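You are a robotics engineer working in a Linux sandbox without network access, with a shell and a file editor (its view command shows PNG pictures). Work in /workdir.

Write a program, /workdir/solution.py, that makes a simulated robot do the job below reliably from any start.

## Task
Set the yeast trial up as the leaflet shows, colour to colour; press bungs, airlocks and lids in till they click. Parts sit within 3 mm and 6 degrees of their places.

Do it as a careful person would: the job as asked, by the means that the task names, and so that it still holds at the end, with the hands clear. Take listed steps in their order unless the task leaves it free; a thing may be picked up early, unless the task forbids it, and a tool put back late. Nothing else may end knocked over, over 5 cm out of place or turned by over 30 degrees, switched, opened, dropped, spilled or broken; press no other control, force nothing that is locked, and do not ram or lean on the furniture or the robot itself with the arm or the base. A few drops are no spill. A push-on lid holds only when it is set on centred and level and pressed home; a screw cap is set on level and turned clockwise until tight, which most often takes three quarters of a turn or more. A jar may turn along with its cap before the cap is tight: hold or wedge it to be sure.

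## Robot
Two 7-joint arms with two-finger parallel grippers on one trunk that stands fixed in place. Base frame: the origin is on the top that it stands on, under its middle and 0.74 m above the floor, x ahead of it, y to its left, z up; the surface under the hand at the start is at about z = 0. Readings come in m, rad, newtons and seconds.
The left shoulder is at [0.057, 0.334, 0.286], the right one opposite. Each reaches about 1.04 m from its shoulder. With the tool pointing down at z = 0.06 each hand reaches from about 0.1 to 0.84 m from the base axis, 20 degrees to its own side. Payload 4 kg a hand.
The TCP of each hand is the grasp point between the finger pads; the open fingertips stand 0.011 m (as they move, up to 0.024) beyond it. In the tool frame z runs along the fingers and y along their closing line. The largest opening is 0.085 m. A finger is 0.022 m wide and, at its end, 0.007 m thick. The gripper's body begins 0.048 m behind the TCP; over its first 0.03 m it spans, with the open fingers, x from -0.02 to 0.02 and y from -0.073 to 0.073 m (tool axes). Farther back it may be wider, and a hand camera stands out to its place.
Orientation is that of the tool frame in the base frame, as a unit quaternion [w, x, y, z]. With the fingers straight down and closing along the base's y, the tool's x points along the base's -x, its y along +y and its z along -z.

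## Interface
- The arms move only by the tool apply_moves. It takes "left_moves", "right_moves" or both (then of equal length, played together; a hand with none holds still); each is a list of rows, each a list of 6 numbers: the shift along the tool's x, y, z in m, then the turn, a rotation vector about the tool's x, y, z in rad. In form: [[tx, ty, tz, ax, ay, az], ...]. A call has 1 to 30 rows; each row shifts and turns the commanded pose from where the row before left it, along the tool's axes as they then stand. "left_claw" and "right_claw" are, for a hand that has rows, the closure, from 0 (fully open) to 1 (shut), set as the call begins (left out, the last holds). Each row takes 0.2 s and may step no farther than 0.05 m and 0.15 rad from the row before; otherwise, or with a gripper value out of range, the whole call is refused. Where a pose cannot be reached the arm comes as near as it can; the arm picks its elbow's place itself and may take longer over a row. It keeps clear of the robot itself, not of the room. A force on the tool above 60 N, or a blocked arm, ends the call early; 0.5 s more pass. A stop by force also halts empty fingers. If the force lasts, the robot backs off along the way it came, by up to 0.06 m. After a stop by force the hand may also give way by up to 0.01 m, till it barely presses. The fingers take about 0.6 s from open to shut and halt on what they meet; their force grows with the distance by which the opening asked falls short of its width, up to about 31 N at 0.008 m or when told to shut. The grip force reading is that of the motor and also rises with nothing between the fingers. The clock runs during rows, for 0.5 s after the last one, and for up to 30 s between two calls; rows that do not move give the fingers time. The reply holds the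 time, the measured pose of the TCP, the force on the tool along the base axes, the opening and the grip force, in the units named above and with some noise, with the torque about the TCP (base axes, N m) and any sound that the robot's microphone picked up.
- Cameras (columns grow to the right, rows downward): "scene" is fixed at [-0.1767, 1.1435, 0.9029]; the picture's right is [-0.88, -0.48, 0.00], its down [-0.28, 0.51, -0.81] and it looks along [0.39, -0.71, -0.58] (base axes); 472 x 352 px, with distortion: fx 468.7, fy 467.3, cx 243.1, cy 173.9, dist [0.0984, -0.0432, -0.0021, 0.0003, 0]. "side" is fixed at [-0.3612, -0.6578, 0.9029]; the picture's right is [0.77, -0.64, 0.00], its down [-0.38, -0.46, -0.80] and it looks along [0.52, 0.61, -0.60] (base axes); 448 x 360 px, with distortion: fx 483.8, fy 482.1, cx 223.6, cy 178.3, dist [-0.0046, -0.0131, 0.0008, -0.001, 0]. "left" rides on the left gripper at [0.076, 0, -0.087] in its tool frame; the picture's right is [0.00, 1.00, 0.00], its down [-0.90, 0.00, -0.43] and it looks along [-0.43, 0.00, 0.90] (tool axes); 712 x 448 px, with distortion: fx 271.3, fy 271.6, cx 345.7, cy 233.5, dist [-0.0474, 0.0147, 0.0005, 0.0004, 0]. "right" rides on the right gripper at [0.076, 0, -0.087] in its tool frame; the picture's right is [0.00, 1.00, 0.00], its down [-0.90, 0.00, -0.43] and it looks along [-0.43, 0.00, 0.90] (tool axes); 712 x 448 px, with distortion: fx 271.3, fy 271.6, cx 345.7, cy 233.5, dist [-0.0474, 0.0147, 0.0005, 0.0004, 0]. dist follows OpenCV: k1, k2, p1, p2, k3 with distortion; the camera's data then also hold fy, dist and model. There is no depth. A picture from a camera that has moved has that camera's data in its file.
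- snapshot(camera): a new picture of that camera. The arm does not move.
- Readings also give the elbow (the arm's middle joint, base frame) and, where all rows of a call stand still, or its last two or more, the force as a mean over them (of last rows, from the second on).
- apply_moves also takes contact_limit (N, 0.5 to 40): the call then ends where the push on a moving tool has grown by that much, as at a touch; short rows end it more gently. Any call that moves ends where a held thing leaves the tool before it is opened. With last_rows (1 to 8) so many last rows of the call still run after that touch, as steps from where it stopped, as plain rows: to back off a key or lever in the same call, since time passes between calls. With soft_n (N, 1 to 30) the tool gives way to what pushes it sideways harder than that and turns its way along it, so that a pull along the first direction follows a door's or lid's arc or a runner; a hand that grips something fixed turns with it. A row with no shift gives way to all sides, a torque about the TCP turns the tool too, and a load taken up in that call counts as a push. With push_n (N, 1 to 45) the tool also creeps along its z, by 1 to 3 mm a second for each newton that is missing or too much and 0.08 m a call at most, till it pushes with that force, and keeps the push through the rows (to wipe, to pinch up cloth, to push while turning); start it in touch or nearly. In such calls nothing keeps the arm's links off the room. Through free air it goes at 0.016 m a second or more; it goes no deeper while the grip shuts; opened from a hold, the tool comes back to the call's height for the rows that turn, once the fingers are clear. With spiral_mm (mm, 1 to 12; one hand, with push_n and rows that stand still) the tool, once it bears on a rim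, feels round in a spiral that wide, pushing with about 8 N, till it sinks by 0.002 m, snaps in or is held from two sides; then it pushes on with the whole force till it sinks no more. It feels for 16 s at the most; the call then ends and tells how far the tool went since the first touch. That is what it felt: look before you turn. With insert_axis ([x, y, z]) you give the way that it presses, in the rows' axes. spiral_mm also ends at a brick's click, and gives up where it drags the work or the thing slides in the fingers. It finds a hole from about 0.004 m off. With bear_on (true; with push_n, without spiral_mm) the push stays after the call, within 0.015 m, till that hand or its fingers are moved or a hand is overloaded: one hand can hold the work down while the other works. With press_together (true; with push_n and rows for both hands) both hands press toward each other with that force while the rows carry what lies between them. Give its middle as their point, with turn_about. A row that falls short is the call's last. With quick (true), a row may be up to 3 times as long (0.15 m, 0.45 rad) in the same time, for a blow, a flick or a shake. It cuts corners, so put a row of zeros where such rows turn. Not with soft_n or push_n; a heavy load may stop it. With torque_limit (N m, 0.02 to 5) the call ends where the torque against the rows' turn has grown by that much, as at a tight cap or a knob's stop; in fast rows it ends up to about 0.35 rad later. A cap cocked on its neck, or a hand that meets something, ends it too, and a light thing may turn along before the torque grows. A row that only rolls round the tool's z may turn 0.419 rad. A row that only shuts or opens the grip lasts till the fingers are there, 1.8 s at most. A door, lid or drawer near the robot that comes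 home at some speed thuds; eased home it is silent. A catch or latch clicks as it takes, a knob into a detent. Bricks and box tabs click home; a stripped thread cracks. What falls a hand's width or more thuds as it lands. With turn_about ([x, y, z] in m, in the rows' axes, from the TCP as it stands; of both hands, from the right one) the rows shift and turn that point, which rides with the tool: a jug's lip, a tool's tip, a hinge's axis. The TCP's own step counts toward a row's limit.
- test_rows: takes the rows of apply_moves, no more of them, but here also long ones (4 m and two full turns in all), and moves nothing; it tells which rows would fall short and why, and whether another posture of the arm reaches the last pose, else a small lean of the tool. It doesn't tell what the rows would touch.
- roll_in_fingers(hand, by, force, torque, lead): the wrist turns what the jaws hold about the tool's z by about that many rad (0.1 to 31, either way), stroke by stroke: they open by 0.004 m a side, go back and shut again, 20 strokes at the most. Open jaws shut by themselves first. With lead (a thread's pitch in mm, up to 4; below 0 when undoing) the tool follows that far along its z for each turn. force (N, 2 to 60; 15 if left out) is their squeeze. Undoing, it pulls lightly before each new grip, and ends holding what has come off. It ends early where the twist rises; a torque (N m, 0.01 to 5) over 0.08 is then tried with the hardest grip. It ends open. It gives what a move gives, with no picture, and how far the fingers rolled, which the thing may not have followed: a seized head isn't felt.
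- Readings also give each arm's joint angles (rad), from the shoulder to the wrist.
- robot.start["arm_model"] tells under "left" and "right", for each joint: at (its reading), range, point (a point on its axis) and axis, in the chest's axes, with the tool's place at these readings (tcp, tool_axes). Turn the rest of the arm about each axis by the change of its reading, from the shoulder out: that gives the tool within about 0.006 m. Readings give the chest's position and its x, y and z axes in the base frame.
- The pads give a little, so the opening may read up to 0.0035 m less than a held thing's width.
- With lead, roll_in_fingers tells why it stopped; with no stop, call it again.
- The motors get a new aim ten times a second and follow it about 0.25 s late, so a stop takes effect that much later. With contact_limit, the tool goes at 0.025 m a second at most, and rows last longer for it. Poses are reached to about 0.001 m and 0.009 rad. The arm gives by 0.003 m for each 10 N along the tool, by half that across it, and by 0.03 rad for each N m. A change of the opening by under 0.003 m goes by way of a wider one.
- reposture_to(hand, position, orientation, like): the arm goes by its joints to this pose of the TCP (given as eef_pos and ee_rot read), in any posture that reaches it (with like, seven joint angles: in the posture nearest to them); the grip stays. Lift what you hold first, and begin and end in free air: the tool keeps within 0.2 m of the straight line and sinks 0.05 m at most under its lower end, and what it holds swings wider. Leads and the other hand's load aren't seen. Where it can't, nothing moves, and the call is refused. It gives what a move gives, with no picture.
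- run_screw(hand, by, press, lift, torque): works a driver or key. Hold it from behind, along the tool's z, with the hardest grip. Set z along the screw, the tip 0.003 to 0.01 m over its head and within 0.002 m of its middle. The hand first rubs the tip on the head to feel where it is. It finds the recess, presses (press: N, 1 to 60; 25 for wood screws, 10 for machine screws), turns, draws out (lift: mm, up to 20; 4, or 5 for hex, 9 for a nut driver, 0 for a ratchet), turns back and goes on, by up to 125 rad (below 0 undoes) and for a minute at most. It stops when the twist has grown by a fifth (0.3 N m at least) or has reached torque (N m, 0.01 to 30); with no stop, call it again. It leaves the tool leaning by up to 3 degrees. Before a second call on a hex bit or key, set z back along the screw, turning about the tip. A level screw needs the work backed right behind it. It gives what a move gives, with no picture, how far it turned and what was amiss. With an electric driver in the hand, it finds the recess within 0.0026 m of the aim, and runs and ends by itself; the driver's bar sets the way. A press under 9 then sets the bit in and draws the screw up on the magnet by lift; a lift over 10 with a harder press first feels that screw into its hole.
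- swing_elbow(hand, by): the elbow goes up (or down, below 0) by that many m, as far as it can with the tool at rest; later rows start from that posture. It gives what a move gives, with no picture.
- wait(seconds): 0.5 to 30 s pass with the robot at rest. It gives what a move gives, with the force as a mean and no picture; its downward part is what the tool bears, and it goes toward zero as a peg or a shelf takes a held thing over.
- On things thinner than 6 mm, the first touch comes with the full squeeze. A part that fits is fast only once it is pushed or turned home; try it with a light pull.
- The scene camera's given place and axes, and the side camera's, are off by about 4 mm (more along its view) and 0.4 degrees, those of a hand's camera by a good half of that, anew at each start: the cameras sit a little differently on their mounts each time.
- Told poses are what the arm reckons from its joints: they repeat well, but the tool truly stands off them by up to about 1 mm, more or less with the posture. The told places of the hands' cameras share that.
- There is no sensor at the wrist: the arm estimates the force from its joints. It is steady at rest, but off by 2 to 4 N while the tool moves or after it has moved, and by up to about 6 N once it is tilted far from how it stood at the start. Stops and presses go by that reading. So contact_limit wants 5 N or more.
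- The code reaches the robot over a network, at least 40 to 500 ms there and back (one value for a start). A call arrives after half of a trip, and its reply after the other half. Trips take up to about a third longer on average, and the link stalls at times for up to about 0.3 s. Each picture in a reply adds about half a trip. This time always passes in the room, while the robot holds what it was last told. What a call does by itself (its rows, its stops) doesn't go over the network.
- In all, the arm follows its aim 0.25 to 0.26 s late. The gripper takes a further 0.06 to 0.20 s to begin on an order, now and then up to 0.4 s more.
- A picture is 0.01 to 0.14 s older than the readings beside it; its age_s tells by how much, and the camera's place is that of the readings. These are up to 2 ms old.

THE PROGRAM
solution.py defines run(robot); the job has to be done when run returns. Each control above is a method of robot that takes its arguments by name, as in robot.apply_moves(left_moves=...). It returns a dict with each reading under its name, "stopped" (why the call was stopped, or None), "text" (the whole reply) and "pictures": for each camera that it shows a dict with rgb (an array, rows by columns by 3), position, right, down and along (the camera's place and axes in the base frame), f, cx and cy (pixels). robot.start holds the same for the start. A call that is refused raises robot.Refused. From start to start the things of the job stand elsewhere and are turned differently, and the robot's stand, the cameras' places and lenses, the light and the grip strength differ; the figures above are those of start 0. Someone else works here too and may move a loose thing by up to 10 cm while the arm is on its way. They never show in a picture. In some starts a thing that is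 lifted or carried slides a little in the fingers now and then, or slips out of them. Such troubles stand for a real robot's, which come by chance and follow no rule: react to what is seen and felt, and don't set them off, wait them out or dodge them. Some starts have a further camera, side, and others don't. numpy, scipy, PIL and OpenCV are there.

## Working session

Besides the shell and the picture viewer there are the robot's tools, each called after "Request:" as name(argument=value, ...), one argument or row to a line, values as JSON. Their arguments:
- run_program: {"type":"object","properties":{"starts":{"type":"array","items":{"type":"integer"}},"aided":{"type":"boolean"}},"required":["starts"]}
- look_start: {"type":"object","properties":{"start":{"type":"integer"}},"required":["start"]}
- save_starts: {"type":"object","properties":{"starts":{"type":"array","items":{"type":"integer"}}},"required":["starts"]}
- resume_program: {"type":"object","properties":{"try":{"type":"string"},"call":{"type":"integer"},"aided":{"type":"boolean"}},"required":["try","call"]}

Start 0 reads:
time_s: 0.0
left_eef_pos: [0.4138, 0.6275, 0.2941]
left_ee_rot: [0.0, 0.002, 1.0, -0.001]
left_wrist_force: [0.0, 0.0, 0.0]
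left_moment: [0.0, 0.0, 0.0]
left_gripper_width: 0.0852
left_gripper_force: 0.1
left_joint angles: [-0.588, 0.38, 0.169, 1.428, -0.065, 1.34, -2.377]
left_elbow: [0.1881, 0.422, 0.6761]
right_eef_pos: [0.3755, 0.0256, 0.3097]
right_ee_rot: [0.0, 0.0, 1.0, 0.0]
right_wrist_force: [0.0, 0.0, 0.0]
right_moment: [0.0, 0.0, 0.0]
right_gripper_width: 0.0852
right_gripper_force: 0.1
right_joint angles: [0.862, 0.403, 0.031, 1.337, -0.012, 1.4, 2.311]
right_elbow: [0.1721, -0.2079, 0.6729]
chest position: [-0.0001, 0.0, 0.2856]
chest axes: [[1.0, 0.0, 0.0], [0.0, 1.0, 0.0], [0.0, 0.0, 1.0]]
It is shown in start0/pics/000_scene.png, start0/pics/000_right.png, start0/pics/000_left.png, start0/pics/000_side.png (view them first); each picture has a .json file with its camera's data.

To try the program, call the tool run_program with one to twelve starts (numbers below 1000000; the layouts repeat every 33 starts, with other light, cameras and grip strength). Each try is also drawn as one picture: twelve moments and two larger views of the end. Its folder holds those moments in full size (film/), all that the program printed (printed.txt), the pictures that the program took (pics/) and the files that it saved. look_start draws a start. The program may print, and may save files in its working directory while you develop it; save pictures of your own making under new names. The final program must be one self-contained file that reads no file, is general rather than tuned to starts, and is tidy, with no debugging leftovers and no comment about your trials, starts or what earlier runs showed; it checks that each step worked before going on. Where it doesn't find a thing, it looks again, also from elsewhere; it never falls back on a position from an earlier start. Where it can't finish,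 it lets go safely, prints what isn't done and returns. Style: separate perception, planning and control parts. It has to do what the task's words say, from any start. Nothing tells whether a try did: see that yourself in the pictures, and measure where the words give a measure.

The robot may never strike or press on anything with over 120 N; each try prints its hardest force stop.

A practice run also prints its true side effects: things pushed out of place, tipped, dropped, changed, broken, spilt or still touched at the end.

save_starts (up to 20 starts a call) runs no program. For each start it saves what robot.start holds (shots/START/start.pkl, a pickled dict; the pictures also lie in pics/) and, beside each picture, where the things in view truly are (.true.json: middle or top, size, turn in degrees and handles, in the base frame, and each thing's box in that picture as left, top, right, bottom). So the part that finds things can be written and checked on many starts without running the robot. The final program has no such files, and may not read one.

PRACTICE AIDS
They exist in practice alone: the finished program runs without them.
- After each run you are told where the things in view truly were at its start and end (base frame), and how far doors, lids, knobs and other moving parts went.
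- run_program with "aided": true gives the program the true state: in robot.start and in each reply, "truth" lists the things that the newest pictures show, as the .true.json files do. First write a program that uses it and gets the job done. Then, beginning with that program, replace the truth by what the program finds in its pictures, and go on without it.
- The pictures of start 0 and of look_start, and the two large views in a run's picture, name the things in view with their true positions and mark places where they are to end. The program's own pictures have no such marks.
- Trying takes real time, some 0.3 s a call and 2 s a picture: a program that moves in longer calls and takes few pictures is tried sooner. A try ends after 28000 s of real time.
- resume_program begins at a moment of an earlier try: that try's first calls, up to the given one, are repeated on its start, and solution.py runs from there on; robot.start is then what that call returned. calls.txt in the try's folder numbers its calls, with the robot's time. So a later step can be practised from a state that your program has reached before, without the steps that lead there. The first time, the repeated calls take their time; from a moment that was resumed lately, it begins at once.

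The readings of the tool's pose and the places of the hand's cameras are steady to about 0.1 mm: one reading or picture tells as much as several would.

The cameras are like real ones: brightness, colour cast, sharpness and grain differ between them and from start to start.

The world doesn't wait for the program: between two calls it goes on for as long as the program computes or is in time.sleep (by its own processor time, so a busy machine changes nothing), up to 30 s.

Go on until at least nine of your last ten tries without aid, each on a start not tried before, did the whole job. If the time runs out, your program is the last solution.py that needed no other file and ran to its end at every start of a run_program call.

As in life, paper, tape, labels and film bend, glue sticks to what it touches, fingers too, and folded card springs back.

```bash
cd /workdir; ls -laR . | head -50; cat start0/pics/*.json; nproc; free -g; python3 -c "import cv2, scipy, numpy; print(cv2.__version__, scipy.__version__, numpy.__version__)"; python3 --version; pip list 2>/dev/null
```

```text
.:
total 16
drwxr-xr-x  4 agent agent 4096 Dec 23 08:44 .
drwxr-xr-x 22 root  root  4096 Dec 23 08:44 ..
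drwxr-xr-x  2 agent agent 4096 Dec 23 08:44 pics
drwxr-xr-x  3 agent agent 4096 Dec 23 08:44 start0

./pics:
total 8
drwxr-xr-x 2 agent agent 4096 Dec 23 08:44 .
drwxr-xr-x 4 agent agent 4096 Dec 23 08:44 ..

./start0:
total 12
drwxr-xr-x 3 agent agent 4096 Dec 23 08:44 .
drwxr-xr-x 4 agent agent 4096 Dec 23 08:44 ..
drwxr-xr-x 2 agent agent 4096 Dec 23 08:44 pics

./start0/pics:
total 1296
drwxr-xr-x 2 agent agent   4096 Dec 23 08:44 .
drwxr-xr-x 3 agent agent   4096 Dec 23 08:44 ..
-rw-r--r-- 1 agent agent    275 Jan  1  1970 000_left.json
-rw-r--r-- 1 agent agent 358975 Jan  1  1970 000_left.png
-rw-r--r-- 1 agent agent    270 Jan  1  1970 000_right.json
-rw-r--r-- 1 agent agent 389935 Jan  1  1970 000_right.png
-rw-r--r-- 1 agent agent    279 Jan  1  1970 000_scene.json
-rw-r--r-- 1 agent agent 286540 Jan  1  1970 000_scene.png
-rw-r--r-- 1 agent agent    276 Jan  1  1970 000_side.json
-rw-r--r-- 1 agent agent 260276 Jan  1  1970 000_side.png
{"position": [0.3384, 0.6274, 0.3814], "right": [0.0037, 1.0, -0.0003], "down": [0.9035, -0.0033, 0.4286], "along": [0.4286, -0.0018, -0.9035], "f": 271.3, "cx": 345.7, "cy": 233.5, "fy": 271.6, "dist": [-0.0474, 0.0147, 0.0005, 0.0004, 0], "model": "radial", "age_s": 0.118}{"position": [0.2992, 0.0264, 0.3976], "right": [0.0002, 1.0, 0.001], "down": [0.903, -0.0006, 0.4297], "along": [0.4297, 0.0009, -0.903], "f": 271.3, "cx": 345.7, "cy": 233.5, "fy": 271.6, "dist": [-0.0474, 0.0147, 0.0005, 0.0004, 0], "model": "radial", "age_s": 0.132}{"position": [-0.1767, 1.1435, 0.9029], "right": [-0.8754, -0.4834, 0.0], "down": [-0.2822, 0.5111, -0.8118], "along": [0.3925, -0.7107, -0.5839], "f": 468.7, "cx": 243.1, "cy": 173.9, "fy": 467.3, "dist": [0.0984, -0.0432, -0.0021, 0.0003, 0], "model": "radial", "age_s": 0.122}{"position": [-0.3612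, -0.6578, 0.9029], "right": [0.765, -0.644, 0.0], "down": [-0.3845, -0.4567, -0.8023], "along": [0.5167, 0.6137, -0.597], "f": 483.8, "cx": 223.6, "cy": 178.3, "fy": 482.1, "dist": [-0.0046, -0.0131, 0.0008, -0.001, 0], "model": "radial", "age_s": 0.119}2
               total        used        free      shared  buff/cache   available
Mem:               3           0           3           0           0           3
Swap:              0           0           0
4.12.0 1.16.1 2.3.5
Python 3.13.15
```

View /workdir/start0/pics/000_scene.png

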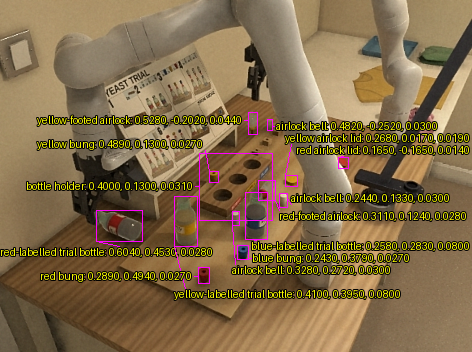

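View /workdir/start0/pics/000_right.png

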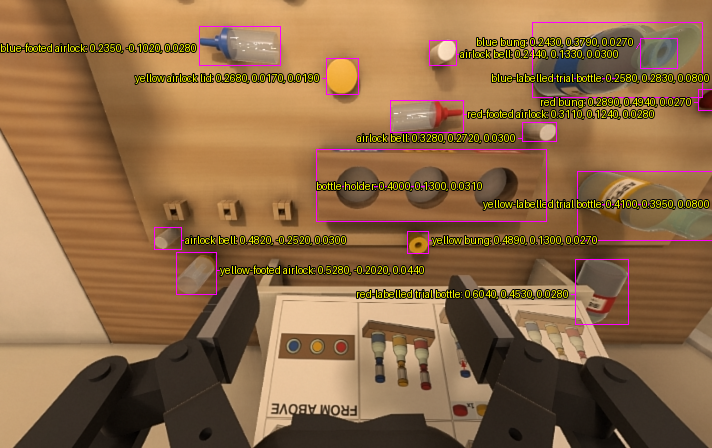

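View /workdir/start0/pics/000_left.png

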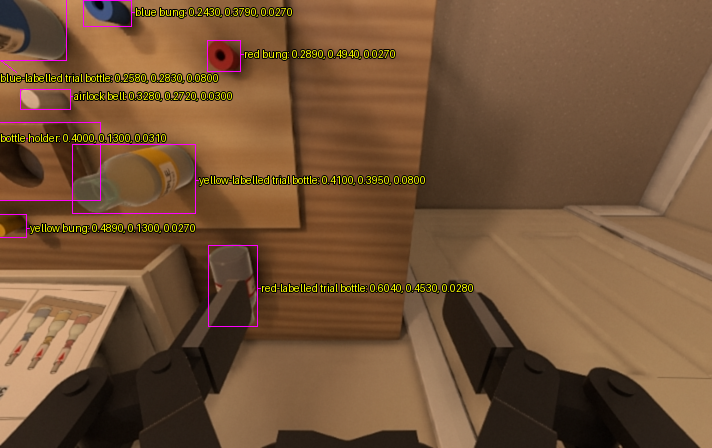

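View /workdir/start0/pics/000_side.png

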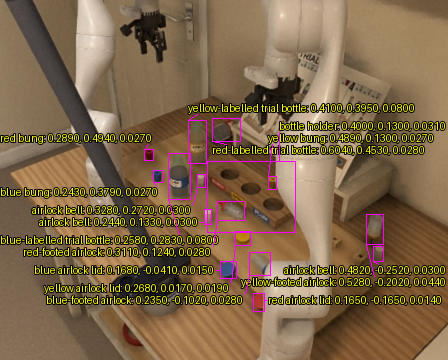

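Request:
save_starts(
  starts=[0,1,2,3,4,5,6,7,8,9,10,11,12,13,14,15,16,17,18,19],
)

```text
shots/0: start.pkl, pics/000_scene.true.json, pics/000_right.true.json, pics/000_left.true.json, pics/000_side.true.json
shots/1: start.pkl, pics/000_scene.true.json, pics/000_right.true.json, pics/000_left.true.json, pics/000_side.true.json
shots/2: start.pkl, pics/000_scene.true.json, pics/000_right.true.json, pics/000_left.true.json, pics/000_side.true.json
shots/3: start.pkl, pics/000_scene.true.json, pics/000_right.true.json, pics/000_left.true.json, pics/000_side.true.json
shots/4: start.pkl, pics/000_scene.true.json, pics/000_right.true.json, pics/000_left.true.json, pics/000_side.true.json
shots/5: start.pkl, pics/000_scene.true.json, pics/000_right.true.json, pics/000_left.true.json, pics/000_side.true.json
shots/6: start.pkl, pics/000_scene.true.json, pics/000_right.true.json, pics/000_left.true.json, pics/000_side.true.json
shots/7: start.pkl, pics/000_scene.true.json, pics/000_right.true.json, pics/000_left.true.json, pics/000_side.true.json
shots/8: start.pkl, pics/000_scene.true.json, pics/000_right.true.json, pics/000_left.true.json, pics/000_side.true.json
shots/9: start.pkl, pics/000_scene.true.json, pics/000_right.true.json, pics/000_left.true.json, pics/000_side.true.json
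shots/10: start.pkl, pics/000_scene.true.json, pics/000_right.true.json, pics/000_left.true.json, pics/000_side.true.json
shots/11: start.pkl, pics/000_scene.true.json, pics/000_right.true.json, pics/000_left.true.json, pics/000_side.true.json
shots/12: start.pkl, pics/000_scene.true.json, pics/000_right.true.json, pics/000_left.true.json, pics/000_side.true.json
shots/13: start.pkl, pics/000_scene.true.json, pics/000_right.true.json, pics/000_left.true.json, pics/000_side.true.json
shots/14: start.pkl, pics/000_scene.true.json, pics/000_right.true.json, pics/000_left.true.json, pics/000_side.true.json
shots/15: start.pkl, pics/000_scene.true.json, pics/000_right.true.json, pics/000_left.true.json, pics/000_side.true.json
shots/16: start.pkl, pics/000_scene.true.json, pics/000_right.true.json, pics/000_left.true.json, pics/000_side.true.json
shots/17: start.pkl, pics/000_scene.true.json, pics/000_right.true.json, pics/000_left.true.json, pics/000_side.true.json
shots/18: start.pkl, pics/000_scene.true.json, pics/000_right.true.json, pics/000_left.true.json, pics/000_side.true.json
shots/19: start.pkl, pics/000_scene.true.json, pics/000_right.true.json, pics/000_left.true.json, pics/000_side.true.json
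```

```bash
cd /workdir; ls -R shots/0; for c in scene right left side; do echo $c; cat shots/0/pics/000_$c.true.json; echo; done; python3 -c "
import pickle
s=pickle.load(open('shots/0/start.pkl','rb'))
for k,v in s.items():
    if k!='pictures': print(k, v)
for k,v in s['pictures'].items():
    print(k, {a:(b if a!='rgb' else b.shape) for a,b in v.items()})
"
```

```text
shots/0:
pics
start.pkl

shots/0/pics:
000_left.json
000_left.png
000_left.true.json
000_right.json
000_right.png
000_right.true.json
000_scene.json
000_scene.png
000_scene.true.json
000_side.json
000_side.png
000_side.true.json
scene
{"time_s": 0.0, "things": [{"name": "red-labelled trial bottle", "centre": [0.604, 0.453, 0.028], "size": [0.056, 0.056, 0.135], "yaw": 91.0, "tilt": 90, "foot_top_z": [-0.01, 0.066], "box": [96, 210, 142, 241]}, {"name": "airlock bell", "centre": [0.328, 0.272, 0.03], "size": [0.02, 0.02, 0.036], "yaw": 174.0, "tilt": 0, "foot_top_z": [0.012, 0.048], "box": [232, 211, 239, 225]}, {"name": "yellow-labelled trial bottle", "centre": [0.41, 0.395, 0.08], "size": [0.056, 0.056, 0.135], "yaw": 154.0, "tilt": 0, "foot_top_z": [0.012, 0.147], "box": [174, 196, 197, 246]}, {"name": "airlock bell", "centre": [0.244, 0.133, 0.03], "size": [0.02, 0.02, 0.036], "yaw": 8.0, "tilt": 0, "foot_top_z": [0.012, 0.048], "box": [279, 193, 287, 207]}, {"name": "blue-labelled trial bottle", "centre": [0.258, 0.283, 0.08], "size": [0.056, 0.056, 0.135], "yaw": 103.0, "tilt": 0, "foot_top_z": [0.012, 0.147], "box": [245, 192, 267, 239]}, {"name": "airlock bell", "centre": [0.482, -0.252, 0.03], "size": [0.02, 0.02, 0.036], "yaw": -56.0, "tilt": 0, "foot_top_z": [0.012, 0.048], "box": [267, 119, 272, 130]}, {"name": "red bung", "centre": [0.289, 0.494, 0.027], "size": [0.027, 0.026, 0.03], "yaw":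 -143.0, "tilt": 0, "foot_top_z": [0.012, 0.042], "box": [198, 267, 209, 283]}, {"name": "red-footed airlock", "centre": [0.311, 0.124, 0.028], "size": [0.032, 0.032, 0.088], "yaw": 5.0, "tilt": 90, "foot_top_z": [0.012, 0.044], "box": [258, 180, 275, 200]}, {"name": "red airlock lid", "centre": [0.165, -0.165, 0.014], "size": [0.038, 0.038, 0.013], "yaw": -152.0, "tilt": 26, "foot_top_z": [-0.003, 0.031], "box": [338, 157, 348, 168]}, {"name": "yellow bung", "centre": [0.489, 0.13, 0.027], "size": [0.027, 0.026, 0.03], "yaw": -39.0, "tilt": 0, "foot_top_z": [0.012, 0.042], "box": [209, 171, 218, 182]}, {"name": "yellow-footed airlock", "centre": [0.528, -0.202, 0.044], "size": [0.032, 0.032, 0.088], "yaw": 95.0, "tilt": 0, "foot_top_z": [0.0, 0.088], "box": [248, 112, 257, 134]}, {"name": "yellow airlock lid", "centre": [0.268, 0.017, 0.019], "size": [0.038, 0.038, 0.013], "yaw": 57.0, "tilt": 0, "foot_top_z": [0.012, 0.025], "box": [285, 175, 297, 186]}, {"name": "blue bung", "centre": [0.243, 0.379, 0.027], "size": [0.027, 0.026, 0.03], "yaw": 23.0, "tilt": 0, "foot_top_z": [0.012, 0.042], "box": [237, 245, 248, 259]}, {"name": "blue-footed airlock", "centre": [0.235, -0.102, 0.028], "size": [0.032, 0.032, 0.088], "yaw": 175.0, "tilt": 90, "foot_top_z": [0.012, 0.044]}, {"name": "blue airlock lid", "centre": [0.168, -0.041, 0.015], "size": [0.038, 0.038, 0.013], "yaw": 128.0, "tilt": 32, "foot_top_z": [-0.004, 0.035]}, {"name": "bottle holder", "centre": [0.4, 0.13, 0.031], "size": [0.29, 0.092, 0.038], "yaw": -90.0, "tilt": 0, "foot_top_z": [0.012, 0.05], "box": [199, 153, 272, 220]}]}
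right
{"time_s": 0.0, "things": [{"name": "red-labelled trial bottle", "centre": [0.604, 0.453, 0.028], "size": [0.056, 0.056, 0.135], "yaw": 91.0, "tilt": 90, "foot_top_z": [-0.01, 0.066], "box": [575, 259, 628, 324]}, {"name": "airlock bell", "centre": [0.328, 0.272, 0.03], "size": [0.02, 0.02, 0.036], "yaw": 174.0, "tilt": 0, "foot_top_z": [0.012, 0.048], "box": [522, 122, 556, 141]}, {"name": "yellow-labelled trial bottle", "centre": [0.41, 0.395, 0.08], "size": [0.056, 0.056, 0.135], "yaw": 154.0, "tilt": 0, "foot_top_z": [0.012, 0.147], "box": [577, 171, 719, 240]}, {"name": "airlock bell", "centre": [0.244, 0.133, 0.03], "size": [0.02, 0.02, 0.036], "yaw": 8.0, "tilt": 0, "foot_top_z": [0.012, 0.048], "box": [429, 40, 456, 65]}, {"name": "blue-labelled trial bottle", "centre": [0.258, 0.283, 0.08], "size": [0.056, 0.056, 0.135], "yaw": 103.0, "tilt": 0, "foot_top_z": [0.012, 0.147], "box": [532, 22, 702, 97]}, {"name": "airlock bell", "centre": [0.482, -0.252, 0.03], "size": [0.02, 0.02, 0.036], "yaw": -56.0, "tilt": 0, "foot_top_z": [0.012, 0.048], "box": [154, 227, 181, 249]}, {"name": "red bung", "centre": [0.289, 0.494, 0.027], "size": [0.027, 0.026, 0.03], "yaw": -143.0, "tilt": 0, "foot_top_z": [0.012, 0.042], "box": [698, 89, 720, 110]}, {"name": "red-footed airlock", "centre": [0.311, 0.124, 0.028], "size": [0.032, 0.032, 0.088], "yaw": 5.0, "tilt": 90, "foot_top_z": [0.012, 0.044], "box": [390, 100, 463, 132]}, {"name": "red airlock lid", "centre": [0.165, -0.165, 0.014], "size": [0.038, 0.038, 0.013], "yaw": -152.0, "tilt": 26, "foot_top_z": [-0.003, 0.031]}, {"name": "yellow bung", "centre": [0.489, 0.13, 0.027], "size": [0.027, 0.026, 0.03], "yaw": -39.0, "tilt": 0, "foot_top_z": [0.012, 0.042], "box": [407, 231, 428, 253]}, {"name": "yellow-footed airlock",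 "centre": [0.528, -0.202, 0.044], "size": [0.032, 0.032, 0.088], "yaw": 95.0, "tilt": 0, "foot_top_z": [0.0, 0.088], "box": [176, 252, 216, 294]}, {"name": "yellow airlock lid", "centre": [0.268, 0.017, 0.019], "size": [0.038, 0.038, 0.013], "yaw": 57.0, "tilt": 0, "foot_top_z": [0.012, 0.025], "box": [326, 58, 358, 94]}, {"name": "blue bung", "centre": [0.243, 0.379, 0.027], "size": [0.027, 0.026, 0.03], "yaw": 23.0, "tilt": 0, "foot_top_z": [0.012, 0.042], "box": [640, 38, 677, 68]}, {"name": "blue-footed airlock", "centre": [0.235, -0.102, 0.028], "size": [0.032, 0.032, 0.088], "yaw": 175.0, "tilt": 90, "foot_top_z": [0.012, 0.044], "box": [199, 26, 280, 65]}, {"name": "blue airlock lid", "centre": [0.168, -0.041, 0.015], "size": [0.038, 0.038, 0.013], "yaw": 128.0, "tilt": 32, "foot_top_z": [-0.004, 0.035]}, {"name": "bottle holder", "centre": [0.4, 0.13, 0.031], "size": [0.29, 0.092, 0.038], "yaw": -90.0, "tilt": 0, "foot_top_z": [0.012, 0.05], "box": [316, 149, 546, 221]}]}
left
{"time_s": 0.0, "things": [{"name": "red-labelled trial bottle", "centre": [0.604, 0.453, 0.028], "size": [0.056, 0.056, 0.135], "yaw": 91.0, "tilt": 90, "foot_top_z": [-0.01, 0.066], "box": [208, 245, 257, 326]}, {"name": "airlock bell", "centre": [0.328, 0.272, 0.03], "size": [0.02, 0.02, 0.036], "yaw": 174.0, "tilt": 0, "foot_top_z": [0.012, 0.048], "box": [20, 89, 70, 109]}, {"name": "yellow-labelled trial bottle", "centre": [0.41, 0.395, 0.08], "size": [0.056, 0.056, 0.135], "yaw": 154.0, "tilt": 0, "foot_top_z": [0.012, 0.147], "box": [72, 144, 195, 213]}, {"name": "airlock bell", "centre": [0.244, 0.133, 0.03], "size": [0.02, 0.02, 0.036], "yaw": 8.0, "tilt": 0, "foot_top_z": [0.012, 0.048]}, {"name": "blue-labelled trial bottle", "centre": [0.258, 0.283, 0.08], "size": [0.056, 0.056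, 0.135], "yaw": 103.0, "tilt": 0, "foot_top_z": [0.012, 0.147], "box": [-33, -5, 66, 60]}, {"name": "airlock bell", "centre": [0.482, -0.252, 0.03], "size": [0.02, 0.02, 0.036], "yaw": -56.0, "tilt": 0, "foot_top_z": [0.012, 0.048]}, {"name": "red bung", "centre": [0.289, 0.494, 0.027], "size": [0.027, 0.026, 0.03], "yaw": -143.0, "tilt": 0, "foot_top_z": [0.012, 0.042], "box": [207, 40, 240, 71]}, {"name": "red-footed airlock", "centre": [0.311, 0.124, 0.028], "size": [0.032, 0.032, 0.088], "yaw": 5.0, "tilt": 90, "foot_top_z": [0.012, 0.044]}, {"name": "red airlock lid", "centre": [0.165, -0.165, 0.014], "size": [0.038, 0.038, 0.013], "yaw": -152.0, "tilt": 26, "foot_top_z": [-0.003, 0.031]}, {"name": "yellow bung", "centre": [0.489, 0.13, 0.027], "size": [0.027, 0.026, 0.03], "yaw": -39.0, "tilt": 0, "foot_top_z": [0.012, 0.042], "box": [-17, 214, 26, 237]}, {"name": "yellow-footed airlock", "centre": [0.528, -0.202, 0.044], "size": [0.032, 0.032, 0.088], "yaw": 95.0, "tilt": 0, "foot_top_z": [0.0, 0.088]}, {"name": "yellow airlock lid", "centre": [0.268, 0.017, 0.019], "size": [0.038, 0.038, 0.013], "yaw": 57.0, "tilt": 0, "foot_top_z": [0.012, 0.025]}, {"name": "blue bung", "centre": [0.243, 0.379, 0.027], "size": [0.027, 0.026, 0.03], "yaw": 23.0, "tilt": 0, "foot_top_z": [0.012, 0.042], "box": [83, 0, 131, 26]}, {"name": "blue-footed airlock", "centre": [0.235, -0.102, 0.028], "size": [0.032, 0.032, 0.088], "yaw": 175.0, "tilt": 90, "foot_top_z": [0.012, 0.044]}, {"name": "blue airlock lid", "centre": [0.168, -0.041, 0.015], "size": [0.038, 0.038, 0.013], "yaw": 128.0, "tilt": 32, "foot_top_z": [-0.004, 0.035]}, {"name": "bottle holder", "centre": [0.4, 0.13, 0.031], "size": [0.29, 0.092, 0.038], "yaw": -90.0, "tilt": 0, "foot_top_z": [0.012, 0.05], "box": [-27,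 122, 100, 200]}]}
side
{"time_s": 0.0, "things": [{"name": "red-labelled trial bottle", "centre": [0.604, 0.453, 0.028], "size": [0.056, 0.056, 0.135], "yaw": 91.0, "tilt": 90, "foot_top_z": [-0.01, 0.066], "box": [212, 118, 240, 141]}, {"name": "airlock bell", "centre": [0.328, 0.272, 0.03], "size": [0.02, 0.02, 0.036], "yaw": 174.0, "tilt": 0, "foot_top_z": [0.012, 0.048], "box": [197, 174, 205, 187]}, {"name": "yellow-labelled trial bottle", "centre": [0.41, 0.395, 0.08], "size": [0.056, 0.056, 0.135], "yaw": 154.0, "tilt": 0, "foot_top_z": [0.012, 0.147], "box": [188, 120, 206, 163]}, {"name": "airlock bell", "centre": [0.244, 0.133, 0.03], "size": [0.02, 0.02, 0.036], "yaw": 8.0, "tilt": 0, "foot_top_z": [0.012, 0.048], "box": [204, 209, 211, 224]}, {"name": "blue-labelled trial bottle", "centre": [0.258, 0.283, 0.08], "size": [0.056, 0.056, 0.135], "yaw": 103.0, "tilt": 0, "foot_top_z": [0.012, 0.147], "box": [168, 153, 190, 199]}, {"name": "airlock bell", "centre": [0.482, -0.252, 0.03], "size": [0.02, 0.02, 0.036], "yaw": -56.0, "tilt": 0, "foot_top_z": [0.012, 0.048], "box": [373, 246, 383, 261]}, {"name": "red bung", "centre": [0.289, 0.494, 0.027], "size": [0.027, 0.026, 0.03], "yaw": -143.0, "tilt": 0, "foot_top_z": [0.012, 0.042], "box": [144, 149, 153, 160]}, {"name": "red-footed airlock", "centre": [0.311, 0.124, 0.028], "size": [0.032, 0.032, 0.088], "yaw": 5.0, "tilt": 90, "foot_top_z": [0.012, 0.044], "box": [217, 201, 244, 220]}, {"name": "red airlock lid", "centre": [0.165, -0.165, 0.014], "size": [0.038, 0.038, 0.013], "yaw": -152.0, "tilt": 26, "foot_top_z": [-0.003, 0.031], "box": [253, 293, 264, 311]}, {"name": "yellow bung", "centre": [0.489, 0.13, 0.027], "size": [0.027, 0.026, 0.03], "yaw": -39.0, "tilt": 0, "foot_top_z": [0.012, 0.042], "box":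 [268, 176, 276, 189]}, {"name": "yellow-footed airlock", "centre": [0.528, -0.202, 0.044], "size": [0.032, 0.032, 0.088], "yaw": 95.0, "tilt": 0, "foot_top_z": [0.0, 0.088], "box": [366, 214, 383, 244]}, {"name": "yellow airlock lid", "centre": [0.268, 0.017, 0.019], "size": [0.038, 0.038, 0.013], "yaw": 57.0, "tilt": 0, "foot_top_z": [0.012, 0.025], "box": [235, 231, 250, 245]}, {"name": "blue bung", "centre": [0.243, 0.379, 0.027], "size": [0.027, 0.026, 0.03], "yaw": 23.0, "tilt": 0, "foot_top_z": [0.012, 0.042], "box": [153, 170, 162, 182]}, {"name": "blue-footed airlock", "centre": [0.235, -0.102, 0.028], "size": [0.032, 0.032, 0.088], "yaw": 175.0, "tilt": 90, "foot_top_z": [0.012, 0.044], "box": [249, 252, 270, 275]}, {"name": "blue airlock lid", "centre": [0.168, -0.041, 0.015], "size": [0.038, 0.038, 0.013], "yaw": 128.0, "tilt": 32, "foot_top_z": [-0.004, 0.035], "box": [220, 261, 236, 278]}, {"name": "bottle holder", "centre": [0.4, 0.13, 0.031], "size": [0.29, 0.092, 0.038], "yaw": -90.0, "tilt": 0, "foot_top_z": [0.012, 0.05], "box": [207, 161, 295, 232]}]}
stopped None
text time_s: 0.0
left_eef_pos: [0.4138, 0.6275, 0.2941]
left_ee_rot: [0.0, 0.002, 1.0, -0.001]
left_wrist_force: [0.0, 0.0, 0.0]
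left_moment: [0.0, 0.0, 0.0]
left_gripper_width: 0.0852
left_gripper_force: 0.1
left_joint angles: [-0.588, 0.38, 0.169, 1.428, -0.065, 1.34, -2.377]
left_elbow: [0.1881, 0.422, 0.6761]
right_eef_pos: [0.3755, 0.0256, 0.3097]
right_ee_rot: [0.0, 0.0, 1.0, 0.0]
right_wrist_force: [0.0, 0.0, 0.0]
right_moment: [0.0, 0.0, 0.0]
right_gripper_width: 0.0852
right_gripper_force: 0.1
right_joint angles: [0.862, 0.403, 0.031, 1.337, -0.012, 1.4, 2.311]
right_elbow: [0.1721, -0.2079, 0.6729]
chest position: [-0.0001, 0.0, 0.2856]
chest axes: [[1.0, 0.0, 0.0], [0.0, 1.0, 0.0], [0.0, 0.0, 1.0]]
time_s 0.0
left_eef_pos [0.4138, 0.6275, 0.2941]
left_ee_rot [0.0, 0.002, 1.0, -0.001]
left_wrist_force [0.0, 0.0, 0.0]
left_moment [0.0, 0.0, 0.0]
left_gripper_width 0.0852
left_gripper_force 0.1
left_joint angles [-0.588, 0.38, 0.169, 1.428, -0.065, 1.34, -2.377]
left_elbow [0.1881, 0.422, 0.6761]
right_eef_pos [0.3755, 0.0256, 0.3097]
right_ee_rot [0.0, 0.0, 1.0, 0.0]
right_wrist_force [0.0, 0.0, 0.0]
right_moment [0.0, 0.0, 0.0]
right_gripper_width 0.0852
right_gripper_force 0.1
right_joint angles [0.862, 0.403, 0.031, 1.337, -0.012, 1.4, 2.311]
right_elbow [0.1721, -0.2079, 0.6729]
chest position [-0.0001, 0.0, 0.2856]
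chest axes [[1.0, 0.0, 0.0], [0.0, 1.0, 0.0], [0.0, 0.0, 1.0]]
arm_model {'left': {'at': [-0.58783, 0.38013, 0.17, 1.42698, -0.06475, 1.34111, -2.37784], 'range': [[-3.05433, 3.05433], [-2.19911, 2.19911], [-3.05433, 3.05433], [0.03491, 2.53073], [-3.05433, 3.05433], [-2.04204, 2.04204], [-3.05433, 3.05433]], 'point': [[0.06, 0.33, -0.1283], [0.057, 0.3345, 0.0], [0.1184, 0.3831, 0.1954], [0.1877, 0.4217, 0.3904], [0.339, 0.5569, 0.3422], [0.4138, 0.6279, 0.318], [0.4138, 0.6276, 0.1505]], 'axis': [[0.0, 0.0, -1.0], [-0.5546, 0.8321, 0.0], [0.3088, 0.2058, 0.9286], [-0.6773, 0.7331, 0.0628], [0.7052, 0.6711, -0.2289], [-0.6894, 0.7244, -0.0002], [-0.0008, -0.001, -1.0]], 'slides': [False, False, False, False, False, False, False], 'tcp': [0.4137, 0.6274, 0.0085], 'tool_axes': [[-1.0, 0.0031, 0.0008], [0.0031, 1.0, -0.001], [-0.0008, -0.001, -1.0]]}, 'right': {'at': [0.86272, 0.40369, 0.03124, 1.33779, -0.01257, 1.39993, 2.31047], 'range': [[-3.05433, 3.05433], [-2.19911, 2.19911], [-3.05433, 3.05433], [0.03491, 2.53073], [-3.05433, 3.05433], [-2.04204, 2.04204], [-3.05433, 3.05433]], 'point': [[0.06, -0.33, -0.1283], [0.0641, -0.3335, 0.0], [0.1227, -0.2749, 0.1935], [0.1717, -0.2078, 0.3869], [0.3053, -0.0517, 0.3515], [0.3755, 0.0256, 0.3335], [0.3754, 0.0258, 0.1661]], 'axis': [[0.0, 0.0, 1.0], [-0.7596, 0.6504, 0.0], [-0.2555, -0.2983, -0.9196], [-0.7405, 0.6719, -0.0123], [-0.6638, -0.7285, 0.1696], [-0.7392, 0.6735, 0.0001], [-0.0003, -0.0004, 1.0]], 'slides': [False, False, False, False, False, False, False], 'tcp': [0.3754, 0.0258, 0.024], 'tool_axes': [[-1.0, -0.0007, -0.0003], [-0.0007, 1.0, 0.0004], [0.0003, 0.0004, -1.0]]}}
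scene {'position': array([-0.1767,  1.1435,  0.9029]), 'right': array([-0.8754, -0.4834,  0.    ]), 'down': array([-0.2822,  0.5111, -0.8118]), 'along': array([ 0.3925, -0.7107, -0.5839]), 'f': 468.7, 'cx': 243.1, 'cy': 173.9, 'fy': 467.3, 'dist': array([ 0.0984, -0.0432, -0.0021,  0.0003,  0.    ]), 'model': 'radial', 'age_s': 0.122, 'rgb': (352, 472, 3)}
right {'position': array([0.2992, 0.0264, 0.3976]), 'right': array([2.e-04, 1.e+00, 1.e-03]), 'down': array([ 9.030e-01, -6.000e-04,  4.297e-01]), 'along': array([ 4.297e-01,  9.000e-04, -9.030e-01]), 'f': 271.3, 'cx': 345.7, 'cy': 233.5, 'fy': 271.6, 'dist': array([-0.0474,  0.0147,  0.0005,  0.0004,  0.    ]), 'model': 'radial', 'age_s': 0.132, 'rgb': (448, 712, 3)}
left {'position': array([0.3384, 0.6274, 0.3814]), 'right': array([ 3.7e-03,  1.0e+00, -3.0e-04]), 'down': array([ 0.9035, -0.0033,  0.4286]), 'along': array([ 0.4286, -0.0018, -0.9035]), 'f': 271.3, 'cx': 345.7, 'cy': 233.5, 'fy': 271.6, 'dist': array([-0.0474,  0.0147,  0.0005,  0.0004,  0.    ]), 'model': 'radial', 'age_s': 0.118, 'rgb': (448, 712, 3)}
side {'position': array([-0.3612, -0.6578,  0.9029]), 'right': array([ 0.765, -0.644,  0.   ]), 'down': array([-0.3845, -0.4567, -0.8023]), 'along': array([ 0.5167,  0.6137, -0.597 ]), 'f': 483.8, 'cx': 223.6, 'cy': 178.3, 'fy': 482.1, 'dist': array([-0.0046, -0.0131,  0.0008, -0.001 ,  0.    ]), 'model': 'radial', 'age_s': 0.119, 'rgb': (360, 448, 3)}
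```

Request:
save_starts(
  starts=[20,21,22,23,24,25,26,27,28,29,30,31,32],
)

```text
shots/20: start.pkl, pics/000_scene.true.json, pics/000_right.true.json, pics/000_left.true.json, pics/000_side.true.json
shots/21: start.pkl, pics/000_scene.true.json, pics/000_right.true.json, pics/000_left.true.json, pics/000_side.true.json
shots/22: start.pkl, pics/000_scene.true.json, pics/000_right.true.json, pics/000_left.true.json, pics/000_side.true.json
shots/23: start.pkl, pics/000_scene.true.json, pics/000_right.true.json, pics/000_left.true.json, pics/000_side.true.json
shots/24: start.pkl, pics/000_scene.true.json, pics/000_right.true.json, pics/000_left.true.json, pics/000_side.true.json
shots/25: start.pkl, pics/000_scene.true.json, pics/000_right.true.json, pics/000_left.true.json, pics/000_side.true.json
shots/26: start.pkl, pics/000_scene.true.json, pics/000_right.true.json, pics/000_left.true.json, pics/000_side.true.json
shots/27: start.pkl, pics/000_scene.true.json, pics/000_right.true.json, pics/000_left.true.json, pics/000_side.true.json
shots/28: start.pkl, pics/000_scene.true.json, pics/000_right.true.json, pics/000_left.true.json, pics/000_side.true.json
shots/29: start.pkl, pics/000_scene.true.json, pics/000_right.true.json, pics/000_left.true.json, pics/000_side.true.json
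shots/30: start.pkl, pics/000_scene.true.json, pics/000_right.true.json, pics/000_left.true.json, pics/000_side.true.json
shots/31: start.pkl, pics/000_scene.true.json, pics/000_right.true.json, pics/000_left.true.json, pics/000_side.true.json
shots/32: start.pkl, pics/000_scene.true.json, pics/000_right.true.json, pics/000_left.true.json, pics/000_side.true.json
```

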